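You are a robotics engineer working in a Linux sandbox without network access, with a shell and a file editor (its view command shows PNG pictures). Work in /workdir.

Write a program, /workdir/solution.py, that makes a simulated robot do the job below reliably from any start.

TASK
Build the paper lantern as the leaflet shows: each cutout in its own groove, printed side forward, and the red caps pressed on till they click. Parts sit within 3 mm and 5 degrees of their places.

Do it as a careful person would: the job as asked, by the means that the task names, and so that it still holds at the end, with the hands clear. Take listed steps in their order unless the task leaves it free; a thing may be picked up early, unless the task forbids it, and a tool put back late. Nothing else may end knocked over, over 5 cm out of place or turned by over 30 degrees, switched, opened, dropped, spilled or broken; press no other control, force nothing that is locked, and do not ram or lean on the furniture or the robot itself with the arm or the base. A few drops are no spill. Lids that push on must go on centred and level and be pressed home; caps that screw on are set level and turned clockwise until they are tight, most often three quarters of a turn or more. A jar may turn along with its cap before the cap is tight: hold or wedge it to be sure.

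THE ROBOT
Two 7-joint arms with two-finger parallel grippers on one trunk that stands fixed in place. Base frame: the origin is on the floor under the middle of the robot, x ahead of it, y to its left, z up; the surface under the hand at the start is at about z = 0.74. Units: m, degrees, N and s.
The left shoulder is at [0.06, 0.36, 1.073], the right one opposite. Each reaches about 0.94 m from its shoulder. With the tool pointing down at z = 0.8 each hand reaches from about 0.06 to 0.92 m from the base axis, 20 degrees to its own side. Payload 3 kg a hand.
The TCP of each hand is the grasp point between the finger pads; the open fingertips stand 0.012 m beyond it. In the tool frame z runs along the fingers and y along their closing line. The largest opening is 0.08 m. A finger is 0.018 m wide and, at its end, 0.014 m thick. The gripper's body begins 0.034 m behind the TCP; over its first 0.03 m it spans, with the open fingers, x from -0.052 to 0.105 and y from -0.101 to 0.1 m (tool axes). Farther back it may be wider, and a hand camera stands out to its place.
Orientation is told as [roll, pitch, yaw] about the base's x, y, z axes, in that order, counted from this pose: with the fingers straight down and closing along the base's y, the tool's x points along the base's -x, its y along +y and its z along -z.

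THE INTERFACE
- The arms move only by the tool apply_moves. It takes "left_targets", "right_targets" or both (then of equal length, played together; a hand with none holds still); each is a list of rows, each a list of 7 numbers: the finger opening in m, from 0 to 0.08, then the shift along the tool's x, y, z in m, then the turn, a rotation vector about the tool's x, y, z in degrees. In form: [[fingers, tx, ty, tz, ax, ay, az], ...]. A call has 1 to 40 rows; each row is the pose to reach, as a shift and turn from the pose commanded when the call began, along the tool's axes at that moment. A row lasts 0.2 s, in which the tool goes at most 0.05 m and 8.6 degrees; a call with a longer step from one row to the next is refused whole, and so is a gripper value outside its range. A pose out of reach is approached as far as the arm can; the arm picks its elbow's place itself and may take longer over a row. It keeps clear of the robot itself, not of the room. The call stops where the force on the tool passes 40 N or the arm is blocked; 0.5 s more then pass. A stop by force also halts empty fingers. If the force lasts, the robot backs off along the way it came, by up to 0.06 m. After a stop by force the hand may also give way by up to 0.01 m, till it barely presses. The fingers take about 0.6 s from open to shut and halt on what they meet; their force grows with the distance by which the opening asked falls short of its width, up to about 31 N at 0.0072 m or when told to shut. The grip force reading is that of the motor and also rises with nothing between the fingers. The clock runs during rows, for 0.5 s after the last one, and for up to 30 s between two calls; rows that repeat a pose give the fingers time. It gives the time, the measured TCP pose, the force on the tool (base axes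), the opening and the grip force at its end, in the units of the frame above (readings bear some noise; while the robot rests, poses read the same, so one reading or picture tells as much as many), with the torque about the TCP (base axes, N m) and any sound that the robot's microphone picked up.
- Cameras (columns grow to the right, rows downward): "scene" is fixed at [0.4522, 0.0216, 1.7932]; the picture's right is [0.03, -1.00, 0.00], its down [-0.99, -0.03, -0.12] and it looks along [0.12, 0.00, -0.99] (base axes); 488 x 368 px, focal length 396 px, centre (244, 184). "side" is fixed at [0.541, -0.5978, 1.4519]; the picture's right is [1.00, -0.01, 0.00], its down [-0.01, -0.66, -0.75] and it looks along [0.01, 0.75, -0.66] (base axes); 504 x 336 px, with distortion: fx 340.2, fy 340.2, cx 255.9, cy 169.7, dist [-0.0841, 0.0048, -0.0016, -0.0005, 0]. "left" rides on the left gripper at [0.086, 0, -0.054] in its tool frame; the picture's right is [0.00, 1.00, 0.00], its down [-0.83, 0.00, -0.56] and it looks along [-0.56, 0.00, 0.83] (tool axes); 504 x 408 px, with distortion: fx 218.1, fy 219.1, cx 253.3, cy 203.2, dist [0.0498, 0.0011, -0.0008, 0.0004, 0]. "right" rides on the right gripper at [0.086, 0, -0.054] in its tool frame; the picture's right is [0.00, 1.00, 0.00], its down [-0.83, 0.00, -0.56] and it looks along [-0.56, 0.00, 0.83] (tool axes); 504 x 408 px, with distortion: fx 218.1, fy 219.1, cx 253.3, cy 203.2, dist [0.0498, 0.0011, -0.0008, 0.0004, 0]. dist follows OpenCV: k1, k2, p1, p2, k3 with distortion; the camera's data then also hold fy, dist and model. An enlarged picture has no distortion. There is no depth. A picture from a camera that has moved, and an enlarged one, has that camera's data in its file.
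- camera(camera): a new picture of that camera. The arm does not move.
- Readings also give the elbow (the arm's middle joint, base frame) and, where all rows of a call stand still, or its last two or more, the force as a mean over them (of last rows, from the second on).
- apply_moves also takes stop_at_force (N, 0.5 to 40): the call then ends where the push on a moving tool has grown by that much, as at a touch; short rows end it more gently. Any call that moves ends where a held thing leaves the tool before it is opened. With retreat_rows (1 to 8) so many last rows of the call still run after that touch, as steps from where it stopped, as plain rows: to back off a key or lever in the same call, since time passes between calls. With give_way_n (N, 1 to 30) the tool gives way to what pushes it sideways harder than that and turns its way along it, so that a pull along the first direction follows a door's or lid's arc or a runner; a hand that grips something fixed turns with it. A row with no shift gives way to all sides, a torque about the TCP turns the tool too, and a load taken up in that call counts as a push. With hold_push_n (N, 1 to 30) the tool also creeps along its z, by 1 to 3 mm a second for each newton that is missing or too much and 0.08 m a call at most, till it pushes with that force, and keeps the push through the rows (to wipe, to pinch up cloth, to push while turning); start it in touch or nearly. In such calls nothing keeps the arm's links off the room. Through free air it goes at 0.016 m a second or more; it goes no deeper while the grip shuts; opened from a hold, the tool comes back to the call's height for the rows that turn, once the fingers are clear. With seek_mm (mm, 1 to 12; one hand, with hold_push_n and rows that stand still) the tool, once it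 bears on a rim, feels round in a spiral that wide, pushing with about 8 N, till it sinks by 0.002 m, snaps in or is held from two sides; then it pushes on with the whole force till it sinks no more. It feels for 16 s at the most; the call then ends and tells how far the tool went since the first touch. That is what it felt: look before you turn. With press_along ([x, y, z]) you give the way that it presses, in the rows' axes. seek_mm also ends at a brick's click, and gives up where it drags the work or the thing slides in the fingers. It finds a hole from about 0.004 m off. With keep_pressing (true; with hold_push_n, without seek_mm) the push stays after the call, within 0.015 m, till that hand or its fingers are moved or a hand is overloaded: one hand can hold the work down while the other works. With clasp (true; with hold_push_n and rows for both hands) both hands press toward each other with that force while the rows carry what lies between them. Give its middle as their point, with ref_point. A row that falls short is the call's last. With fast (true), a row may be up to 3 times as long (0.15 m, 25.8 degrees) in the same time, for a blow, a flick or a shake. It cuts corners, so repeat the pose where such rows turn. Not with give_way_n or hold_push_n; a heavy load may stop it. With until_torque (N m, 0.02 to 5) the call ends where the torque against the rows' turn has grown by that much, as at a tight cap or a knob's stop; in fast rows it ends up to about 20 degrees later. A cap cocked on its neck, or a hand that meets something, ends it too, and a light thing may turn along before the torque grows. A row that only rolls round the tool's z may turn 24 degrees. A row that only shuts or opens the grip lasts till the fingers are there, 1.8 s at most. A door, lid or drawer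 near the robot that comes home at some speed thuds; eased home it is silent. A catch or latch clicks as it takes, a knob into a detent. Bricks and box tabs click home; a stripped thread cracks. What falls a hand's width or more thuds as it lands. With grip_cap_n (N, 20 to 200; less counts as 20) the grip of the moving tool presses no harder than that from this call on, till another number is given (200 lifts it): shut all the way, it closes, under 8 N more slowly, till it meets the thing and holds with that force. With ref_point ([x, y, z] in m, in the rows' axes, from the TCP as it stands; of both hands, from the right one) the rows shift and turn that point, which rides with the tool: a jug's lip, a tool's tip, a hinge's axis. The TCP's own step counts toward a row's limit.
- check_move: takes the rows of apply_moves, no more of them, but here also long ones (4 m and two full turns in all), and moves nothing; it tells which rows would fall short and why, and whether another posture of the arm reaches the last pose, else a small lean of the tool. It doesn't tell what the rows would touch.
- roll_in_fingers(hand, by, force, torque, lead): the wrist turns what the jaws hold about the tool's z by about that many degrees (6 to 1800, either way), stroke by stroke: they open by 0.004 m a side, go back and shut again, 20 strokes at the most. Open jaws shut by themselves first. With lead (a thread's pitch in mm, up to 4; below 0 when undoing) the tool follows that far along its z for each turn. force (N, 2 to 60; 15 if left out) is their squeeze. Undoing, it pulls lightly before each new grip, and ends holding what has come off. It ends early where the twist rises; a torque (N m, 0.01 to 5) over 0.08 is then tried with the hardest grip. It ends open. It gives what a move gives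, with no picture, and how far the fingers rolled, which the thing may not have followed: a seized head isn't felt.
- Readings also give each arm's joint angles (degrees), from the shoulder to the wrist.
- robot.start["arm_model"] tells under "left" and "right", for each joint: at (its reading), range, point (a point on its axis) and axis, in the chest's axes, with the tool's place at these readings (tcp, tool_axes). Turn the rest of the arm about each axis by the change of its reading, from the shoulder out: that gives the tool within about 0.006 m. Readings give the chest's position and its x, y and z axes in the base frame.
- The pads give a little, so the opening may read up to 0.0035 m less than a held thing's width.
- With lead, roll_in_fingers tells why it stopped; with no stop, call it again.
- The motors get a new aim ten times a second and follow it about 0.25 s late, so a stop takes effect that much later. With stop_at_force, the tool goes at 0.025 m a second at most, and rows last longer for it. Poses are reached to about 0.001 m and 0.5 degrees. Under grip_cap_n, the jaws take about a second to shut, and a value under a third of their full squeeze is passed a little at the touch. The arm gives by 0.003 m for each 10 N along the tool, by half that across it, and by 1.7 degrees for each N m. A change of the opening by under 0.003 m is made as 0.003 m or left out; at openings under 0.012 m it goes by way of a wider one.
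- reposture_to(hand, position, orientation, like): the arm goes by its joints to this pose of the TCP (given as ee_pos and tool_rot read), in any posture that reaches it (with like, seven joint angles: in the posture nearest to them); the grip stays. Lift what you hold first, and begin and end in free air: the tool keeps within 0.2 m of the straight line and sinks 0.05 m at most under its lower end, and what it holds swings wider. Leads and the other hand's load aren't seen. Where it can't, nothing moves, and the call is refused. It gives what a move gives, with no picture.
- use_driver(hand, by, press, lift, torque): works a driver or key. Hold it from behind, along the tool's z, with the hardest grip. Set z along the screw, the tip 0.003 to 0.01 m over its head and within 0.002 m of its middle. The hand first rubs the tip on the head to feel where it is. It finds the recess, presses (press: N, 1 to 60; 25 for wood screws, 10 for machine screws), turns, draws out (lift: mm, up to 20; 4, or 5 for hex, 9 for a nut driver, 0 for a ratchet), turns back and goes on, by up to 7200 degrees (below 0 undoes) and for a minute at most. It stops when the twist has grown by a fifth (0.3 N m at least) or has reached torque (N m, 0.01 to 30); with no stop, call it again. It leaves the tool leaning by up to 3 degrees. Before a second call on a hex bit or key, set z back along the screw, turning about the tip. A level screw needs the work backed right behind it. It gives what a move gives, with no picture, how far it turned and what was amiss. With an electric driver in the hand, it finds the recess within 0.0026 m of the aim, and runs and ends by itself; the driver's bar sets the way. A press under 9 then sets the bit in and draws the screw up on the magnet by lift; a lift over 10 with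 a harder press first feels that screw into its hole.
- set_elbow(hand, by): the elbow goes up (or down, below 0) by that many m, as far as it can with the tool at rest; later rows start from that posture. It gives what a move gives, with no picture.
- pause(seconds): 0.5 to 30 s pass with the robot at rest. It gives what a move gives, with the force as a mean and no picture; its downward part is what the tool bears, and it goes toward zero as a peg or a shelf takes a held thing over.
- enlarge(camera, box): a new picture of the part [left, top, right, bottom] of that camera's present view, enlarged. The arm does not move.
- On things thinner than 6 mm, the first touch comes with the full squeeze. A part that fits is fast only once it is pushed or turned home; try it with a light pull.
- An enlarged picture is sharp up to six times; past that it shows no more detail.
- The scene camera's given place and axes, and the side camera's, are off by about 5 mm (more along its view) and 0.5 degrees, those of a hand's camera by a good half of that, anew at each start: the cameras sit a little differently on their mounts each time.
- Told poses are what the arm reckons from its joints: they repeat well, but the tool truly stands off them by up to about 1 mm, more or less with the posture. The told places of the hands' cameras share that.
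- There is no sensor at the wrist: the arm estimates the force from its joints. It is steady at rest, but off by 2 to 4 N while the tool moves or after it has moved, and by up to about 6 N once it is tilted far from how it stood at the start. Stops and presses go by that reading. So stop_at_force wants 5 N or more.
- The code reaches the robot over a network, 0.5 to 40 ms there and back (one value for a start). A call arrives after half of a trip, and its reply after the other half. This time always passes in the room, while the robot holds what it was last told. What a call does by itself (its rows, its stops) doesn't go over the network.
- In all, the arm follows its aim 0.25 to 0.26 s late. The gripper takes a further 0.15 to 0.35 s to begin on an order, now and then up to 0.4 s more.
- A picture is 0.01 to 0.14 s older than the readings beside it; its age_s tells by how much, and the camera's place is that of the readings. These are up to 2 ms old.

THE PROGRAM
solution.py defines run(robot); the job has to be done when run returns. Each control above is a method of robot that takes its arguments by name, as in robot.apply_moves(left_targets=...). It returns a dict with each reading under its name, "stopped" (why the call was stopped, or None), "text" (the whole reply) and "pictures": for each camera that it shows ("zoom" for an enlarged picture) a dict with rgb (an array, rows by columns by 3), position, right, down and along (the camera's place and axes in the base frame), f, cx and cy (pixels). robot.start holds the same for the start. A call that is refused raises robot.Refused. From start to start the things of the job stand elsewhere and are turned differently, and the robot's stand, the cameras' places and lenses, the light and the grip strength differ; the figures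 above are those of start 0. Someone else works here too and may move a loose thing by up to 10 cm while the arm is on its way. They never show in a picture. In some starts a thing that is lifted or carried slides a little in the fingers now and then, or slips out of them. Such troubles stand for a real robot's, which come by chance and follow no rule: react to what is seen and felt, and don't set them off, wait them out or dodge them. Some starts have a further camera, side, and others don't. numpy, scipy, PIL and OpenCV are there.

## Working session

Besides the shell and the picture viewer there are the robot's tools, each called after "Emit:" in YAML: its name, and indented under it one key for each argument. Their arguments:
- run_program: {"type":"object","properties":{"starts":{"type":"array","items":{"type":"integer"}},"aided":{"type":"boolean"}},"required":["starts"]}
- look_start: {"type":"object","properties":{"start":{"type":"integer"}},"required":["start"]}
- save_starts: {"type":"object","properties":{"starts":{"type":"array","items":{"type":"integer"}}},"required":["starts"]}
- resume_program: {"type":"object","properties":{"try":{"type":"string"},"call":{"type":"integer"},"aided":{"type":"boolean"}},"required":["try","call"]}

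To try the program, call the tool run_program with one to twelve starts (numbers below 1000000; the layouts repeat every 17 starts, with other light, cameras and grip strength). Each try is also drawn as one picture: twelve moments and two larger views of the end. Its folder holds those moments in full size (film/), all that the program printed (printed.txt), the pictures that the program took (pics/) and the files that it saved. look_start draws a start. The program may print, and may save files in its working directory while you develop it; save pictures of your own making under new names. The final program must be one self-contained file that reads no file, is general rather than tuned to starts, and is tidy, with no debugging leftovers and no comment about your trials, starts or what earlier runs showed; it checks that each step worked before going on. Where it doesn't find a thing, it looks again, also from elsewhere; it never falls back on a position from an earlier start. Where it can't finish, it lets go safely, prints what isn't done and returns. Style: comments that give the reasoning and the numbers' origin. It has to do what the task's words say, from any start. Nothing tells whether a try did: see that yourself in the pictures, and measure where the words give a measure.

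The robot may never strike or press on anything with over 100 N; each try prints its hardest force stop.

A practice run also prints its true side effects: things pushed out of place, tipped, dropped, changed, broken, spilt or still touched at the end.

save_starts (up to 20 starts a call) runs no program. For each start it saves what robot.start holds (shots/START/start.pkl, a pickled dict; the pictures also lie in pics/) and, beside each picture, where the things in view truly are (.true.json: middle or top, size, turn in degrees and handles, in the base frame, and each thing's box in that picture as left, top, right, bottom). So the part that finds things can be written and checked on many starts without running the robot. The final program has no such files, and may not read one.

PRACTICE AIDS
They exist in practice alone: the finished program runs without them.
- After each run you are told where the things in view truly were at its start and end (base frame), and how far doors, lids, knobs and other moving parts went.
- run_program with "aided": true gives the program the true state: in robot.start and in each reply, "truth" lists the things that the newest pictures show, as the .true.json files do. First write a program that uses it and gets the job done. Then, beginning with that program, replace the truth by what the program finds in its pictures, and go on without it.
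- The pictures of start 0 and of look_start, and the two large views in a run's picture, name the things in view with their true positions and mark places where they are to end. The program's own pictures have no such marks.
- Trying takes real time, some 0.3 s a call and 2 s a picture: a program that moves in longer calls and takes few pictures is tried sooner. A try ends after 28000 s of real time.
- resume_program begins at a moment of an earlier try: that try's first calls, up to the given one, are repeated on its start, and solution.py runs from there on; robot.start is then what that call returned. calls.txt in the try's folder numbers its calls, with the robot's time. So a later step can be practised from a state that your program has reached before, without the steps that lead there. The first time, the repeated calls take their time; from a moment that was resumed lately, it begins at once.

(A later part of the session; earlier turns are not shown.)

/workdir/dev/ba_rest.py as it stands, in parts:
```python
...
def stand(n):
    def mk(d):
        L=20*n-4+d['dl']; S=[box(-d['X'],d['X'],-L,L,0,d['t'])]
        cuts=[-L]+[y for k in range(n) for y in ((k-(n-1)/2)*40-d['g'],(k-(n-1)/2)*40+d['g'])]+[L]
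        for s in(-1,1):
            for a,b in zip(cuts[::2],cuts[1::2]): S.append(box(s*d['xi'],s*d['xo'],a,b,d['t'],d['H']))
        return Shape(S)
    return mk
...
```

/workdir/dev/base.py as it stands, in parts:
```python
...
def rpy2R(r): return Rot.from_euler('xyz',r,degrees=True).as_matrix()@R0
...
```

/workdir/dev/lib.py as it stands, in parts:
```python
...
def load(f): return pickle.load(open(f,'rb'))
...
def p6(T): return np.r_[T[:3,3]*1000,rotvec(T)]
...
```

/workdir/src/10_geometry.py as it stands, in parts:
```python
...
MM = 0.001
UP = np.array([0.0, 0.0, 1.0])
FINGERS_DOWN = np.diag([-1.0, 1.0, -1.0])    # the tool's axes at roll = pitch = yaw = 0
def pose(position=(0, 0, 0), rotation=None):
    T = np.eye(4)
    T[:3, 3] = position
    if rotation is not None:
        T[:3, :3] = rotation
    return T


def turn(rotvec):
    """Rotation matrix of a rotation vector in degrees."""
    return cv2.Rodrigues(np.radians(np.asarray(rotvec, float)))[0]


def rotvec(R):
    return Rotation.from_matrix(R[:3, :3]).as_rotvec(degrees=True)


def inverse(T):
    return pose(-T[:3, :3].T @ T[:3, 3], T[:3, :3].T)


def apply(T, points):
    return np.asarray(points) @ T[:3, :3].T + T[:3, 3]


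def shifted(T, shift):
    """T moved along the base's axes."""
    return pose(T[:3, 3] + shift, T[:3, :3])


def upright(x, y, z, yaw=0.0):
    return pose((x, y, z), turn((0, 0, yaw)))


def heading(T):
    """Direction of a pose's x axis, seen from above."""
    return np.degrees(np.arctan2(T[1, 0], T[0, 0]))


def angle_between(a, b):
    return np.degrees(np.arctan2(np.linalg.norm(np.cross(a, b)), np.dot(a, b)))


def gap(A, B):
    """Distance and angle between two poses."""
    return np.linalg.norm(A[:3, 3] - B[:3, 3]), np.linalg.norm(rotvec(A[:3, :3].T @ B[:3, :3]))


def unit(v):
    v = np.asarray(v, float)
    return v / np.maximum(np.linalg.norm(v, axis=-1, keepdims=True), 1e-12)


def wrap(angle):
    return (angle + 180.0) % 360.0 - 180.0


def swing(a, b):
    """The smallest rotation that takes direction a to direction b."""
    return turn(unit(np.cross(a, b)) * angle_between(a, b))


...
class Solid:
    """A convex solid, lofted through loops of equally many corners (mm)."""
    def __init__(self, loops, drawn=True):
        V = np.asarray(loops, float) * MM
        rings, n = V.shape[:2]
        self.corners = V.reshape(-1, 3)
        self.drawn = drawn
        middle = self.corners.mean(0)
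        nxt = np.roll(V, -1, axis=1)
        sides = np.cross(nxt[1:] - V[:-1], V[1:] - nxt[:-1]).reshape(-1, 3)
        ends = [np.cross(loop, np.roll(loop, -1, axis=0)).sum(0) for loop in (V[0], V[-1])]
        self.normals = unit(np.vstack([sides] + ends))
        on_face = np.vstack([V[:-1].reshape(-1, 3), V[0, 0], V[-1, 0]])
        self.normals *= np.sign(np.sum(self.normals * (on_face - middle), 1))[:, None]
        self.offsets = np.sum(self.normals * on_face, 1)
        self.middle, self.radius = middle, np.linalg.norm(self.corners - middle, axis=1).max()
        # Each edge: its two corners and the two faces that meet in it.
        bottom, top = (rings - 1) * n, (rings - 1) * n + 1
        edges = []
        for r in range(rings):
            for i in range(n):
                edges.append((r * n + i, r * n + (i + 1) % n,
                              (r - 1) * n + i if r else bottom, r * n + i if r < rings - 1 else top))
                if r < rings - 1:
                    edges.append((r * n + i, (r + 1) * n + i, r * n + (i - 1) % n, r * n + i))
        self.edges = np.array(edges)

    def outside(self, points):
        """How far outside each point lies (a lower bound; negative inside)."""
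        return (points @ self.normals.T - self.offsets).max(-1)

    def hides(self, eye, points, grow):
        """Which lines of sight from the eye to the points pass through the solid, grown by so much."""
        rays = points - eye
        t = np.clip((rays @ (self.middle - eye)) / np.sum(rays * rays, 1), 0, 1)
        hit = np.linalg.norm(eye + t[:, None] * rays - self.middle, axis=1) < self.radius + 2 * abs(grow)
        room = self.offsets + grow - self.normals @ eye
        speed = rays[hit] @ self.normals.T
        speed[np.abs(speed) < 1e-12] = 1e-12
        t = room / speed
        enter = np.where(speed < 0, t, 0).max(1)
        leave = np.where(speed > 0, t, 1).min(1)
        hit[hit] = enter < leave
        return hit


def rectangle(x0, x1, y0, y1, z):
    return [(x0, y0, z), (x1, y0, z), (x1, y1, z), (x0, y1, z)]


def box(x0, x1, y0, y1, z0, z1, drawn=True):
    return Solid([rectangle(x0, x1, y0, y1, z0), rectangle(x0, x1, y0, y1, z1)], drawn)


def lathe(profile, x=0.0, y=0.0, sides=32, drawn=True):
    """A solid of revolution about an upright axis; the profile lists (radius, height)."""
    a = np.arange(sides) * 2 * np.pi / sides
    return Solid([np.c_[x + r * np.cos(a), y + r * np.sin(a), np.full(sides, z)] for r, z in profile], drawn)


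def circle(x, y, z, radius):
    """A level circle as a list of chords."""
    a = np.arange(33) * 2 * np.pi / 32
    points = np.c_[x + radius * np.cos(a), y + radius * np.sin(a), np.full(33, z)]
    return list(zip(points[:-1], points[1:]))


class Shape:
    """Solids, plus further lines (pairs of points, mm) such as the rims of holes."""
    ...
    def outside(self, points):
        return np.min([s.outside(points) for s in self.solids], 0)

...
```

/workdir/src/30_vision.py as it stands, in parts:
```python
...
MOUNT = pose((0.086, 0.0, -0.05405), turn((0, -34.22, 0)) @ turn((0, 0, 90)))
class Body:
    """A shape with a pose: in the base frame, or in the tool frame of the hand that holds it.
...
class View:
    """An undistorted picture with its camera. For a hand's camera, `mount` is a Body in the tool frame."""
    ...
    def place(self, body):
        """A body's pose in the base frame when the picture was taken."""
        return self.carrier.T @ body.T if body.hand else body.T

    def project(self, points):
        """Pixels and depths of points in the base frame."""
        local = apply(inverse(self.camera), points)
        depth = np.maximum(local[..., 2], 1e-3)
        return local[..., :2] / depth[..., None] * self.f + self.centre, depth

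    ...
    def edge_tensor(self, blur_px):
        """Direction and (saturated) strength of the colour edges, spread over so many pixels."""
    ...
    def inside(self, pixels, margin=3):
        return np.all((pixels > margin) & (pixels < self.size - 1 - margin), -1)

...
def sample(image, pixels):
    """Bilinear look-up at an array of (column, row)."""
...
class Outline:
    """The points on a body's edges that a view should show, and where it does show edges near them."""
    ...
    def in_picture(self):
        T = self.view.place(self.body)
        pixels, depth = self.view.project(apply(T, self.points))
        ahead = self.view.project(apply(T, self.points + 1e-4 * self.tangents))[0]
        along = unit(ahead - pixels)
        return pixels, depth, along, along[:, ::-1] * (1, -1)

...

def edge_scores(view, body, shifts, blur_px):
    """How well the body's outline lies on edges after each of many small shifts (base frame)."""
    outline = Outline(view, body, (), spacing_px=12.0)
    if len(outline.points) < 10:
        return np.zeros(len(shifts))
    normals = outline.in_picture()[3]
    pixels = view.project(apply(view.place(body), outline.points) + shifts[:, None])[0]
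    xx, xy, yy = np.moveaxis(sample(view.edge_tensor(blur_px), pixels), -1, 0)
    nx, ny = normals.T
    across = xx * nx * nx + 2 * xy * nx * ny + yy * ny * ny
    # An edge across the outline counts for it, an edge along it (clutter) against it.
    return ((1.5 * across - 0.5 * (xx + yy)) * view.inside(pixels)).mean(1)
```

```bash
cd /workdir/src; python3 - <<'E'
p='10_geometry.py'; s=open(p).read()
s=s.replace("""        self.corners = V.reshape(-1, 3)
        self.drawn = drawn
""","""        self.loops, self.corners, self.drawn = V, V.reshape(-1, 3), drawn
""")
s=s.replace('''    def hides(self, eye, points, grow):
        """Which lines''','''    def skin(self, spacing):
        """Points all over the surface, at most so far apart."""
        V = self.loops
        hubs = [np.tile(loop.mean(0), (len(loop), 1)) for loop in (V[0], V[-1])]
        points = []
        for low, high in zip([hubs[0], *V], [*V, hubs[1]]):
            for t in np.linspace(0, 1, int(np.linalg.norm(high - low, axis=1).max() / spacing) + 2):
                loop = low + t * (high - low)
                for a, b in zip(loop, np.roll(loop, -1, axis=0)):
                    points.append(np.linspace(a, b, int(np.linalg.norm(b - a) / spacing) + 1, endpoint=False))
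        return np.vstack(points)

    def hides(self, eye, points, grow):
        """Which lines''')
s=s.replace('''    def outside(self, points):
        return np.min([s.outside(points) for s in self.solids], 0)
''','''    @functools.cached_property
    def skin(self):
        return np.vstack([s.skin(4 * MM) for s in self.solids])
''')
open(p,'w').write(s)
E
cat > 00_head.py <<'E'
import functools
import itertools

import cv2
import numpy as np
from scipy.optimize import linear_sum_assignment
from scipy.spatial.transform import Rotation


E
cat > 20_parts.py <<'E'


# ----------------------------------------------------------------------------------------------
# The kit and the hand. All sizes (mm) were measured in enlarged pictures taken from several sides
# ----------------------------------------------------------------------------------------------

TABLE = 0.74           # m, as the robot's description gives it
MAT_HEIGHT = 8.0

# The frame's axes: origin under the middle between the pins, x along the cards, y to the back.
FLOOR, RING_TOP, WALL_TOP, PIN_TOP = 14.0, 20.0, 118.9, 134.0
PIN_X, RING_X, RING_Y, GROOVE_PITCH = 83.0, 42.0, 88.0, 15.0
# A card's axes: origin in the middle of its lower edge, x along it, y to its unprinted back.
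CARD_HEIGHT, CARD_HALF = 104.0, 75.0
STAND_FLOOR, STAND_TOP, SLOT_PITCH = 6.0, 32.0, 40.0
ROOF_PLATE = 7.0

# The leaflet's steps 3 to 9, which fill the grooves from the back to the front.
CARD_ORDER = ("diffuser", "star", "mountain", "forest", "village", "fir", "gate")


def frame_shape():
    solids, lines = [box(-92.7, 92.7, -56.9, 114.6, 0, FLOOR - 0.4)], []    # less its bevels
    for s in (-1, 1):
        solids.append(box(s * 75.9, s * 89.7, -54.9, 54.9, FLOOR - 0.4, WALL_TOP))
        solids.append(lathe([(3, WALL_TOP), (3, 131.3), (1.8, PIN_TOP)], s * PIN_X, sides=16))
        lines += circle(s * RING_X, RING_Y, RING_TOP, 19.4) + circle(s * RING_X, RING_Y, RING_TOP, 22.55)
        for k in range(8):    # eight ribs leave seven grooves, 3.2 wide and 7.1 at the mouth
            y = (k - 3.5) * GROOVE_PITCH
            y0, y1 = max(y - 5.9, -54.9), min(y + 5.9, 54.9)
            loops = [rectangle(s * 70, s * 75.9, y0, y1, z) for z in (FLOOR - 0.4, 115.7)]
            loops.append(rectangle(s * 70, s * 75.9, y0 + 1.95 * (k > 0), y1 - 1.95 * (k < 7), WALL_TOP))
            solids.append(Solid(loops))
    solids += [lathe([(22.5, FLOOR), (22.5, RING_TOP - 0.2)], s * RING_X, RING_Y, 12, False) for s in (-1, 1)]
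    return Shape(solids, lines)


def roof_shape():
    solids = [box(s * 72.1, s * 93, -56.9, 56.9, 0, ROOF_PLATE) for s in (-1, 1)]
    solids += [box(-72.1, 72.1, s * 49.1, s * 56.9, 0, ROOF_PLATE) for s in (-1, 1)]
    solids += [box(-14.9, 14.9, -49.1, 49.1, 0, ROOF_PLATE), lathe([(13, ROOF_PLATE), (13, 28.3), (12.6, 30)])]
    return Shape(solids, circle(-PIN_X, 0, ROOF_PLATE, 3.8) + circle(PIN_X, 0, ROOF_PLATE, 3.8))


def slot_places(count):
    """Where a stand holds its cards, in its own axes (which are a card's)."""
    return [pose((0, (k - (count - 1) / 2) * SLOT_PITCH * MM, STAND_FLOOR * MM)) for k in range(count)]


def stand_shape(count):
    end = count * SLOT_PITCH / 2 - 4
    cuts = [-end] + [T[1, 3] / MM + d for T in slot_places(count) for d in (-2.7, 2.7)] + [end]
    posts = [box(s * 48, s * 60, a, b, STAND_FLOOR, STAND_TOP) for s in (-1, 1) for a, b in zip(cuts[::2], cuts[1::2])]
    return Shape([box(-59.8, 59.8, -end, end, 0, STAND_FLOOR)] + posts)


FRAME = frame_shape()
ROOF = roof_shape()
STANDS = {count: stand_shape(count) for count in (3, 4)}
CARD = Shape([box(-CARD_HALF, CARD_HALF, -1.03, 1.03, 0, CARD_HEIGHT)])
TEALIGHT = Shape([lathe([(18.55, 0), (18.55, 19)]),
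                  lathe([(2.5, 19), (4.6, 26), (3, 33.3), (0.55, 39)], sides=16)])
CAP = Shape([lathe([(9, 0), (9, 14.1), (8, 16.3), (6.8, 18.3), (4.7, 19.5), (2, 20)], sides=24)])
MAT = Shape([box(-390, 390, -160, 160, 0, MAT_HEIGHT)])

FINGERTIP = 12.0    # beyond the TCP


@functools.lru_cache(maxsize=None)
def gripper_shape(half):
    """Fingers (opened by `half` each) and palm: what the hand's own camera sees of it."""
    solids = [Solid([rectangle(-21, 21, -96, 96, -34), rectangle(-25, 25, -105, 105, -45),
                     rectangle(-27, 27, -105, 105, -126)], False)]
    for s in (-1, 1):
        def across(x, y0, y1, z):
            return rectangle(-x, x, s * (half + y0), s * (half + y1), z)
        solids += [Solid([across(9, 0, 14, FINGERTIP), across(9, 0, 14, -5.3)], False),
                   Solid([across(9, 7.5, 15.3, -5.3), across(10.5, 17.5, 26.5, -24)], False),
                   Solid([across(10.5, 10.5, 26.5, -23), across(10.5, 10.5, 26.5, -34)], False)]
    return Shape(solids)


# The rest of the hand: the box at its back, the camera with its stalk, and the flange.
HAND_REST = Shape([box(-54, -28, -17, 17, -83, -43), box(74, 114, -15, 15, -84, -46), box(20, 80, -6, 6, -98, -66),
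                   lathe([(46, -110), (46, -90)], sides=12), lathe([(92, -160), (92, -108)], sides=12)])


def finger_marks(half):
    """Clean edges of the pads and fingers, which show where the camera truly sits on the hand."""
    marks = [((8.9, 9.09, -3), (8.9, 9.09, 8)), ((8.9, 13.99, -3), (8.9, 13.99, 8)),
             ((7.5, 3, 10.82), (7.5, 11, 10.82)), ((-8.9, 2.5, -5.23), (-8.9, 6, -5.23)),
             ((-7, 7.81, -5.36), (7, 7.81, -5.36)), ((8.9, 2.5, -5.36), (8.9, 6, -5.36)),
             ((9, 16.14, -7), (10, 22.45, -18))]
    return Shape(lines=np.vstack([(np.array(marks) + (0, half, 0)) * (1, s, 1) for s in (-1, 1)]))
E
python3 - <<'E'
p='/workdir/src/30_vision.py'; s=open(p).read()
a=s.index('def edge_scores')
s=s[:a]+'''def edge_scores(view, body, moves, blur_px, others=()):
    """How well the body's outline lies on edges after each of many small moves (4 x 4, its own axes)."""
    outline = Outline(view, body, others, spacing_px=10.0)
    if len(outline.points) < 8:
        return np.zeros(len(moves))
    nx, ny = outline.in_picture()[3].T
    placed = view.place(body) @ moves
    pixels = view.project(outline.points @ placed[:, :3, :3].transpose(0, 2, 1) + placed[:, None, :3, 3])[0]
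    xx, xy, yy = np.moveaxis(sample(view.edge_tensor(blur_px), pixels), -1, 0)
    across = xx * nx * nx + 2 * xy * nx * ny + yy * ny * ny
    # An edge along the outline counts for it, one across it (clutter) against it.
    # Long edges count with the root of their length, so that short ones are heard too.
    weight = np.bincount(outline.edge)[outline.edge] ** -0.5
    return ((1.5 * across - 0.5 * (xx + yy)) * view.inside(pixels)) @ weight / weight.sum()


def grid_moves(x=(0,), y=(0,), z=(0,)):
    """All combinations of these shifts (mm), as poses."""
    shifts = np.array(list(itertools.product(x, y, z))) * MM
    moves = np.tile(np.eye(4), (len(shifts), 1, 1))
    moves[:, :3, 3] = shifts
    return moves


def spread(limit, step):
    return np.arange(-round(limit / step), round(limit / step) + 1) * step


def snap(views, body, moves, blur_px=1.5, others=()):
    """Make the one of these moves after which the body fits the views best."""
    scores = sum(edge_scores(v, body, moves, blur_px, others) for v in views)
    body.T = body.T @ moves[scores.argmax()]
    return scores.max() / len(views)
'''
open(p,'w').write(s)
E
cat > 40_arm.py <<'E'


# ----------------------------------------------------------------------------------------------
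# One arm: reach, moves, grip and camera
# ----------------------------------------------------------------------------------------------

# From robot.start["arm_model"]: shoulder to elbow, elbow to wrist, and the wrist's place,
# which is so far behind the TCP and so far off the tool's axis.
UPPER_ARM, FOREARM, WRIST_BEHIND, WRIST_ASIDE = 0.3266, 0.3928, 0.207, 0.088
FOREARM_KINK = 12.1    # degrees between the forearm's roll axis and the line from elbow to wrist


class Trouble(Exception):
    """A step didn't work. The hands are at rest, and the step may be tried again."""


class Hand:
    def __init__(self, robot, side):
        self.robot, self.side = robot, side
        self.sign = 1 if side == "left" else -1
        model, self.lens = robot.start["arm_model"][side], robot.start["pictures"][side]
        self.shoulder = np.add(model["point"][0], robot.start["chest position"])
        self.roll_range = model["range"][6]
        self.mount = Body(None, MOUNT, (3, 3, 3, 0.4, 0.4, 0.4))    # the camera's stated error
        self.reply = robot.start
        self.opening = self.width
        self.held = None
        # Poses are kept as the pictures tell them. The readings differ from those by a steady offset.
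        self.offset = np.eye(4)
        self.sync(View(self.lens, self.mount))

    @property
    def width(self):
        return self.reply[self.side + "_width"]

    @property
    def force(self):
        return np.array(self.reply[self.side + "_force"])

    def reading(self):
        R = Rotation.from_euler("xyz", self.reply[self.side + "_tool_rot"], degrees=True).as_matrix()
        return self.offset @ pose(self.reply[self.side + "_ee_pos"], R @ FINGERS_DOWN)

    def sync(self, view):
        self.T = view.carrier.T
        self.offset = self.T @ inverse(self.reading()) @ self.offset

    def spare_reach(self, T):
        """By how much (m) the arm could stretch further at this pose."""
        local = T[:3, :3].T @ (T[:3, 3] - self.shoulder) - (0, 0, WRIST_BEHIND)
        return UPPER_ARM + FOREARM - np.hypot(np.hypot(*local[:2]) - WRIST_ASIDE, local[2])

    def posture(self, T):
        """With the elbow up: the wrist's place, its bend, and how far its roll is from an end (degrees)."""
        z = T[:3, 2]
        flange = T[:3, 3] - WRIST_BEHIND * z
        forearm = flange - self.shoulder
        for _ in range(4):
            aside = unit(forearm - z * (forearm @ z))
            wrist = flange - WRIST_ASIDE * aside
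            line = wrist - self.shoulder
            span = np.linalg.norm(line)
            cosine = (span ** 2 + FOREARM ** 2 - UPPER_ARM ** 2) / (2 * span * FOREARM)
            dip = np.arccos(np.clip(cosine, -1, 1)) + np.radians(FOREARM_KINK)
            line /= span
            forearm = np.cos(dip) * line - np.sin(dip) * unit(UP - line * line[2])
        roll = self.sign * np.degrees(np.arctan2(-aside @ T[:3, 1], -aside @ T[:3, 0]))
        low, high = self.roll_range
        return wrist, angle_between(forearm, z), (high - low) / 2 - abs(wrap(roll - (low + high) / 2))

    def within_reach(self, T, spare=3 * MM):
        """The pose, drawn in level toward the shoulder if the arm is too short for it."""
        for _ in range(4):
            lack = spare - self.spare_reach(T)
            if lack > 0:
                T = shifted(T, lack * unit((self.shoulder - T[:3, 3]) * (1, 1, 0)))
        return T

    def twist(self, T):
        """The tool's turn about its own axis, counted so that it never wraps within the wrist's range."""
        level = swing(T[:3, 2], -UP) @ T[:3, :3] @ FINGERS_DOWN
        toward = T[:3, 3] - self.shoulder
        middle = np.degrees(np.arctan2(toward[1], toward[0])) + self.sign * np.mean(self.roll_range)
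        return middle + wrap(heading(level) - middle)

    def line(self, A, B, step=0.04):
        """Poses from A (left out) to B: a straight line, turning the way that the wrist can."""
        (ta, tb), za = (self.twist(A), self.twist(B)), A[:3, 2]
        if gap(A, B)[1] < 20:
            tb = ta + wrap(tb - ta)
        lean = rotvec(swing(za, B[:3, 2]))
        count = int(max(gap(A, B)[0] / step, (abs(tb - ta) + 1.5 * np.linalg.norm(lean)) / 8)) + 1
        return [pose(A[:3, 3] + t * (B[:3, 3] - A[:3, 3]),
                     swing(-UP, turn(t * lean) @ za) @ turn((0, 0, ta + t * (tb - ta))) @ FINGERS_DOWN)
                for t in np.arange(1, count + 1) / count]

    def play(self, poses, **options):
        """One call of apply_moves. False if it was stopped or fell short."""
        back = inverse(self.T)
        rows = [[float(v) for v in (self.opening, *(back @ T)[:3, 3], *rotvec(back @ T))] for T in poses]
        self.reply = self.robot.apply_moves(**{self.side + "_targets": rows}, **options)
        arrived = not self.reply["stopped"] and "out of reach" not in self.reply["text"]
        self.T = poses[-1] if arrived else self.reading()
        return arrived

    def move(self, goal, step=0.04, rest=0, **options):
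        """Go straight to the goal and rest there for so many rows. False if it didn't get there."""
        poses = self.line(self.T, goal, step) + [goal] * rest
        size = 20 if gap(self.T, goal)[1] > 20 or len(poses) > 40 else 40    # 20 rows turn by 160 degrees at most
        return all(self.play(poses[i:i + size], **options) for i in range(0, len(poses), size))

    def set_opening(self, opening, **options):
        self.opening = opening
        self.play([self.T], **options)

    def rest(self, seconds=0.5):
        self.reply = self.robot.pause(seconds=seconds)

    def look(self, points=None, margin=12):
        """A picture from where the hand is, enlarged to just hold these points (base frame)."""
        lens = self.lens
        size = np.array(lens["rgb"].shape[1::-1], float)
        low, high = np.zeros(2), size
        if points is not None:
            local = apply(inverse(self.T @ self.mount.T), points)
            flat = np.clip(local[:, :2] / np.maximum(local[:, 2:], 0.01), -1.3, 1.3)
            flat *= 1 + lens.get("dist", [0])[0] * np.sum(flat ** 2, 1, keepdims=True)
            pixels = np.clip(flat * lens["f"] + (lens["cx"], lens["cy"]), 0, size)
            # Past six times, enlarging adds no detail.
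            part = size * np.clip(np.max((np.ptp(pixels, axis=0) + 2 * margin) / size), 1 / 6, 1)
            low = np.clip((pixels.min(0) + pixels.max(0) - part) / 2, 0, size - part)
            high = low + part
        reply = self.robot.enlarge(camera=self.side, box=[int(round(v)) for v in (*low, *high)])
        gripper = Body(gripper_shape(round(self.width / 2 / MM * 4) / 4), np.eye(4), hand=self)
        view = View(reply["pictures"]["zoom"], self.mount, [gripper])
        self.sync(view)
        return view


class Room:
    """A map of how high things stand. Nothing on the table overhangs, so where a hand is clear of
    this map, so is its way straight up."""

    CELL, CORNER, CELLS = 2 * MM, np.array([0.0, -0.8]), (650, 850)
    MARGINS = (2, 4, 8, 14)    # mm

    def __init__(self, bodies, table):
        heights = np.full(self.CELLS, table, np.float32)
        pieces = [apply(body.T, solid.corners) for body in bodies for solid in body.shape.solids]
        for corners in sorted(pieces, key=lambda c: c[:, 2].max()):
            cells = np.round((corners[:, 1::-1] - self.CORNER[::-1]) / self.CELL * 16).astype(np.int32)
            cv2.fillConvexPoly(heights, cv2.convexHull(cells), float(corners[:, 2].max()), shift=4)
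        self.grown = [cv2.dilate(heights, cv2.getStructuringElement(cv2.MORPH_ELLIPSE, (m + 1, m + 1)))
                      for m in self.MARGINS]

    def margin(self, points, loose):
        """The widest of the margins (mm) that the points keep. Those not `loose` (fingertips, a
        part being set down) are meant to come close to what is under them."""
        cells = np.clip(np.round((points[:, :2] - self.CORNER) / self.CELL).astype(int), 0, np.array(self.CELLS) - 1)
        kept = 0
        for margin, heights in zip(self.MARGINS, self.grown):
            if np.any(points[:, 2] - np.where(loose, margin, 0.5) * MM < heights[cells[:, 0], cells[:, 1]]):
                break
            kept = margin
        return kept

    def clearance(self, hand, T, opening, carrying=False):
        """The margin that a hand keeps at a pose: with its wrist and, on its way, with its load."""
        own = hand_skin(round(opening / 2 / MM))
        if carrying and hand.held:
            own = np.vstack([own, apply(hand.held.T, hand.held.shape.skin)])
        points = np.vstack([apply(T, own), hand.posture(T)[0] + WRIST_BALL])
        return self.margin(points, np.r_[carrying | (own[:, 2] < 0), np.ones(len(WRIST_BALL), bool)])


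WRIST_BALL = lathe([(25, -68), (55, -45), (72, 0)], sides=16).skin(8 * MM)


@functools.lru_cache(maxsize=None)
def hand_skin(half):
    return np.vstack([gripper_shape(half).skin, HAND_REST.skin])
E
cd /workdir; python3 - <<'E'
exec(open('/workdir/dev/lib.py').read())
import time
class R: pass
for s in (0,5):
  r=R(); r.start=load(f'shots/{s}/start.pkl')
  for side in ('left','right'):
    h=Hand(r,side); print(h.posture(h.T),r.start[side+'_joint angles'],h.spare_reach(h.T),h.twist(h.T),p6(h.offset))
t=time.time(); print(len(hand_skin(10)),time.time()-t); t=time.time(); print(len(hand_skin(11)),time.time()-t)
t=time.time(); room=Room([Body(FRAME,upright(.6,0,.748))],.74); print(time.time()-t)
t=time.time(); 
for i in range(100): room.clearance(h,h.T,.02)
print((time.time()-t)/100)
print(MOUNT)
from base import rpy2R
h=Hand(r,'right'); print(h.posture(pose([0.5385,-0.1362,0.8487],rpy2R([-0.4,-13,-26.5]))),'true q6 21.6 q7 76.8'); print(h.posture(pose([0.55,-0.1,1.19],rpy2R([0,-55.9,90]))),'65.4 -102')
h=Hand(r,'left'); print(h.posture(pose([0.5,0.12,0.86],rpy2R([0,-25,0]))),'5.9 93');print(h.posture(pose([0.64,0.12,1.0],rpy2R([0,34,0]))),'104 21.5')
E
```

```text
(array([0.45, 0.27, 1.31]), np.float64(64.92505400433261), np.float64(105.52388924176387)) [6.9, -11.9, 6.2, 126.9, 1.4, 64.9, 12.4] 0.253596384798234 -0.04736618262818837 [ 0.56  0.68 -0.07  0.04  0.03 -0.05]
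(array([ 0.4 , -0.26,  1.23]), np.float64(51.75576033640803), np.float64(102.9122394253908)) [6.9, -15.5, 9.1, 143.6, 3.1, 51.7, 13.7] 0.3382464762324379 -0.05963388455906227 [ 0.81  0.01  0.39  0.   -0.01 -0.06]
(array([0.41, 0.24, 1.3 ]), np.float64(62.62744043510451), np.float64(100.39950236005652)) [9.8, -16.6, 8.2, 133.8, 2.6, 62.6, 16.5] 0.28778872529145144 0.10311479792731859 [-0.72 -0.36  0.4  -0.02  0.08  0.  ]
(array([ 0.4 , -0.29,  1.3 ]), np.float64(64.38797664383024), np.float64(107.600681864021)) [6.1, -21.6, 5.0, 137.4, 2.0, 64.3, 9.8] 0.3055703791955435 0.19424626368085285 [-1.02 -1.28  0.21 -0.02  0.04  0.09]
17880 0.03613615036010742
17884 0.013915538787841797
0.018512487411499023
0.0014094638824462891
[[ 0.   -0.83 -0.56  0.09]
 [ 1.    0.    0.    0.  ]
 [ 0.   -0.56  0.83 -0.05]
 [ 0.    0.    0.    1.  ]]Traceback (most recent call last):
  File "<stdin>", line 14, in <module>
ModuleNotFoundError: No module named 'base'
```

```bash
cd /workdir; ls -la . src dev runs; wc -l src/*.py dev/*.py
```

```text
.:
total 44
drwxr-xr-x  9 agent agent 4096 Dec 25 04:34 .
drwxr-xr-x 22 root  root  4096 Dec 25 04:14 ..
drwxr-xr-x  2 agent agent 4096 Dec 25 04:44 dev
drwxr-xr-x  2 agent agent 4096 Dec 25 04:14 pics
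drwxr-xr-x  8 agent agent 4096 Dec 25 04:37 runs
drwxr-xr-x 19 agent agent 4096 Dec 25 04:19 shots
-rw-r--r--  1 agent agent 4287 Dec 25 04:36 solution.py
drwxr-xr-x  2 agent agent 4096 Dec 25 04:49 src
drwxr-xr-x  3 agent agent 4096 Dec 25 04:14 start0
drwxr-xr-x  2 agent agent 4096 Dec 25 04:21 v

dev:
total 56
drwxr-xr-x 2 agent agent 4096 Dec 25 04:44 .
drwxr-xr-x 9 agent agent 4096 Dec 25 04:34 ..
-rw-r--r-- 1 agent agent 1719 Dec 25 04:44 ba_fing.py
-rw-r--r-- 1 agent agent 2362 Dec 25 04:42 ba_frame.py
-rw-r--r-- 1 agent agent 5016 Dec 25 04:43 ba_rest.py
-rw-r--r-- 1 agent agent 1765 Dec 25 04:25 base.py
-rw-r--r-- 1 agent agent 4399 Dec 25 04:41 lib.py
-rw-r--r-- 1 agent agent  997 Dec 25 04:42 mounts.pkl
-rw-r--r-- 1 agent agent 1869 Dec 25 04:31 reach.py
-rw-r--r-- 1 agent agent  609 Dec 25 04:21 tile.py
-rw-r--r-- 1 agent agent 2225 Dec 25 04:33 tri.py
-rw-r--r-- 1 agent agent  819 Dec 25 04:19 truths.py

runs:
total 32
drwxr-xr-x 8 agent agent 4096 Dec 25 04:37 .
drwxr-xr-x 9 agent agent 4096 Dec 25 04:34 ..
drwxr-xr-x 4 agent agent 4096 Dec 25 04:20 002_start0
drwxr-xr-x 4 agent agent 4096 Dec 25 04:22 003_start0
drwxr-xr-x 4 agent agent 4096 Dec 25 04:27 004_start0
drwxr-xr-x 4 agent agent 4096 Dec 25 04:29 005_start3
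drwxr-xr-x 4 agent agent 4096 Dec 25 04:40 006_start20
drwxr-xr-x 4 agent agent 4096 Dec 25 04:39 006_start3

src:
total 52
drwxr-xr-x 2 agent agent  4096 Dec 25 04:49 .
drwxr-xr-x 9 agent agent  4096 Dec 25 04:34 ..
-rw-r--r-- 1 agent agent   161 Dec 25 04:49 00_head.py
-rw-r--r-- 1 agent agent  8077 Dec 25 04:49 10_geometry.py
-rw-r--r-- 1 agent agent  5008 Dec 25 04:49 20_parts.py
-rw-r--r-- 1 agent agent 11499 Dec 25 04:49 30_vision.py
-rw-r--r-- 1 agent agent  9029 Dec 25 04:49 40_arm.py
    9 src/00_head.py
  194 src/10_geometry.py
   94 src/20_parts.py
  228 src/30_vision.py
  181 src/40_arm.py
   28 dev/ba_fing.py
   41 dev/ba_frame.py
   78 dev/ba_rest.py
   32 dev/base.py
   76 dev/lib.py
   38 dev/reach.py
   14 dev/tile.py
   19 dev/tri.py
   14 dev/truths.py
 1046 total
```

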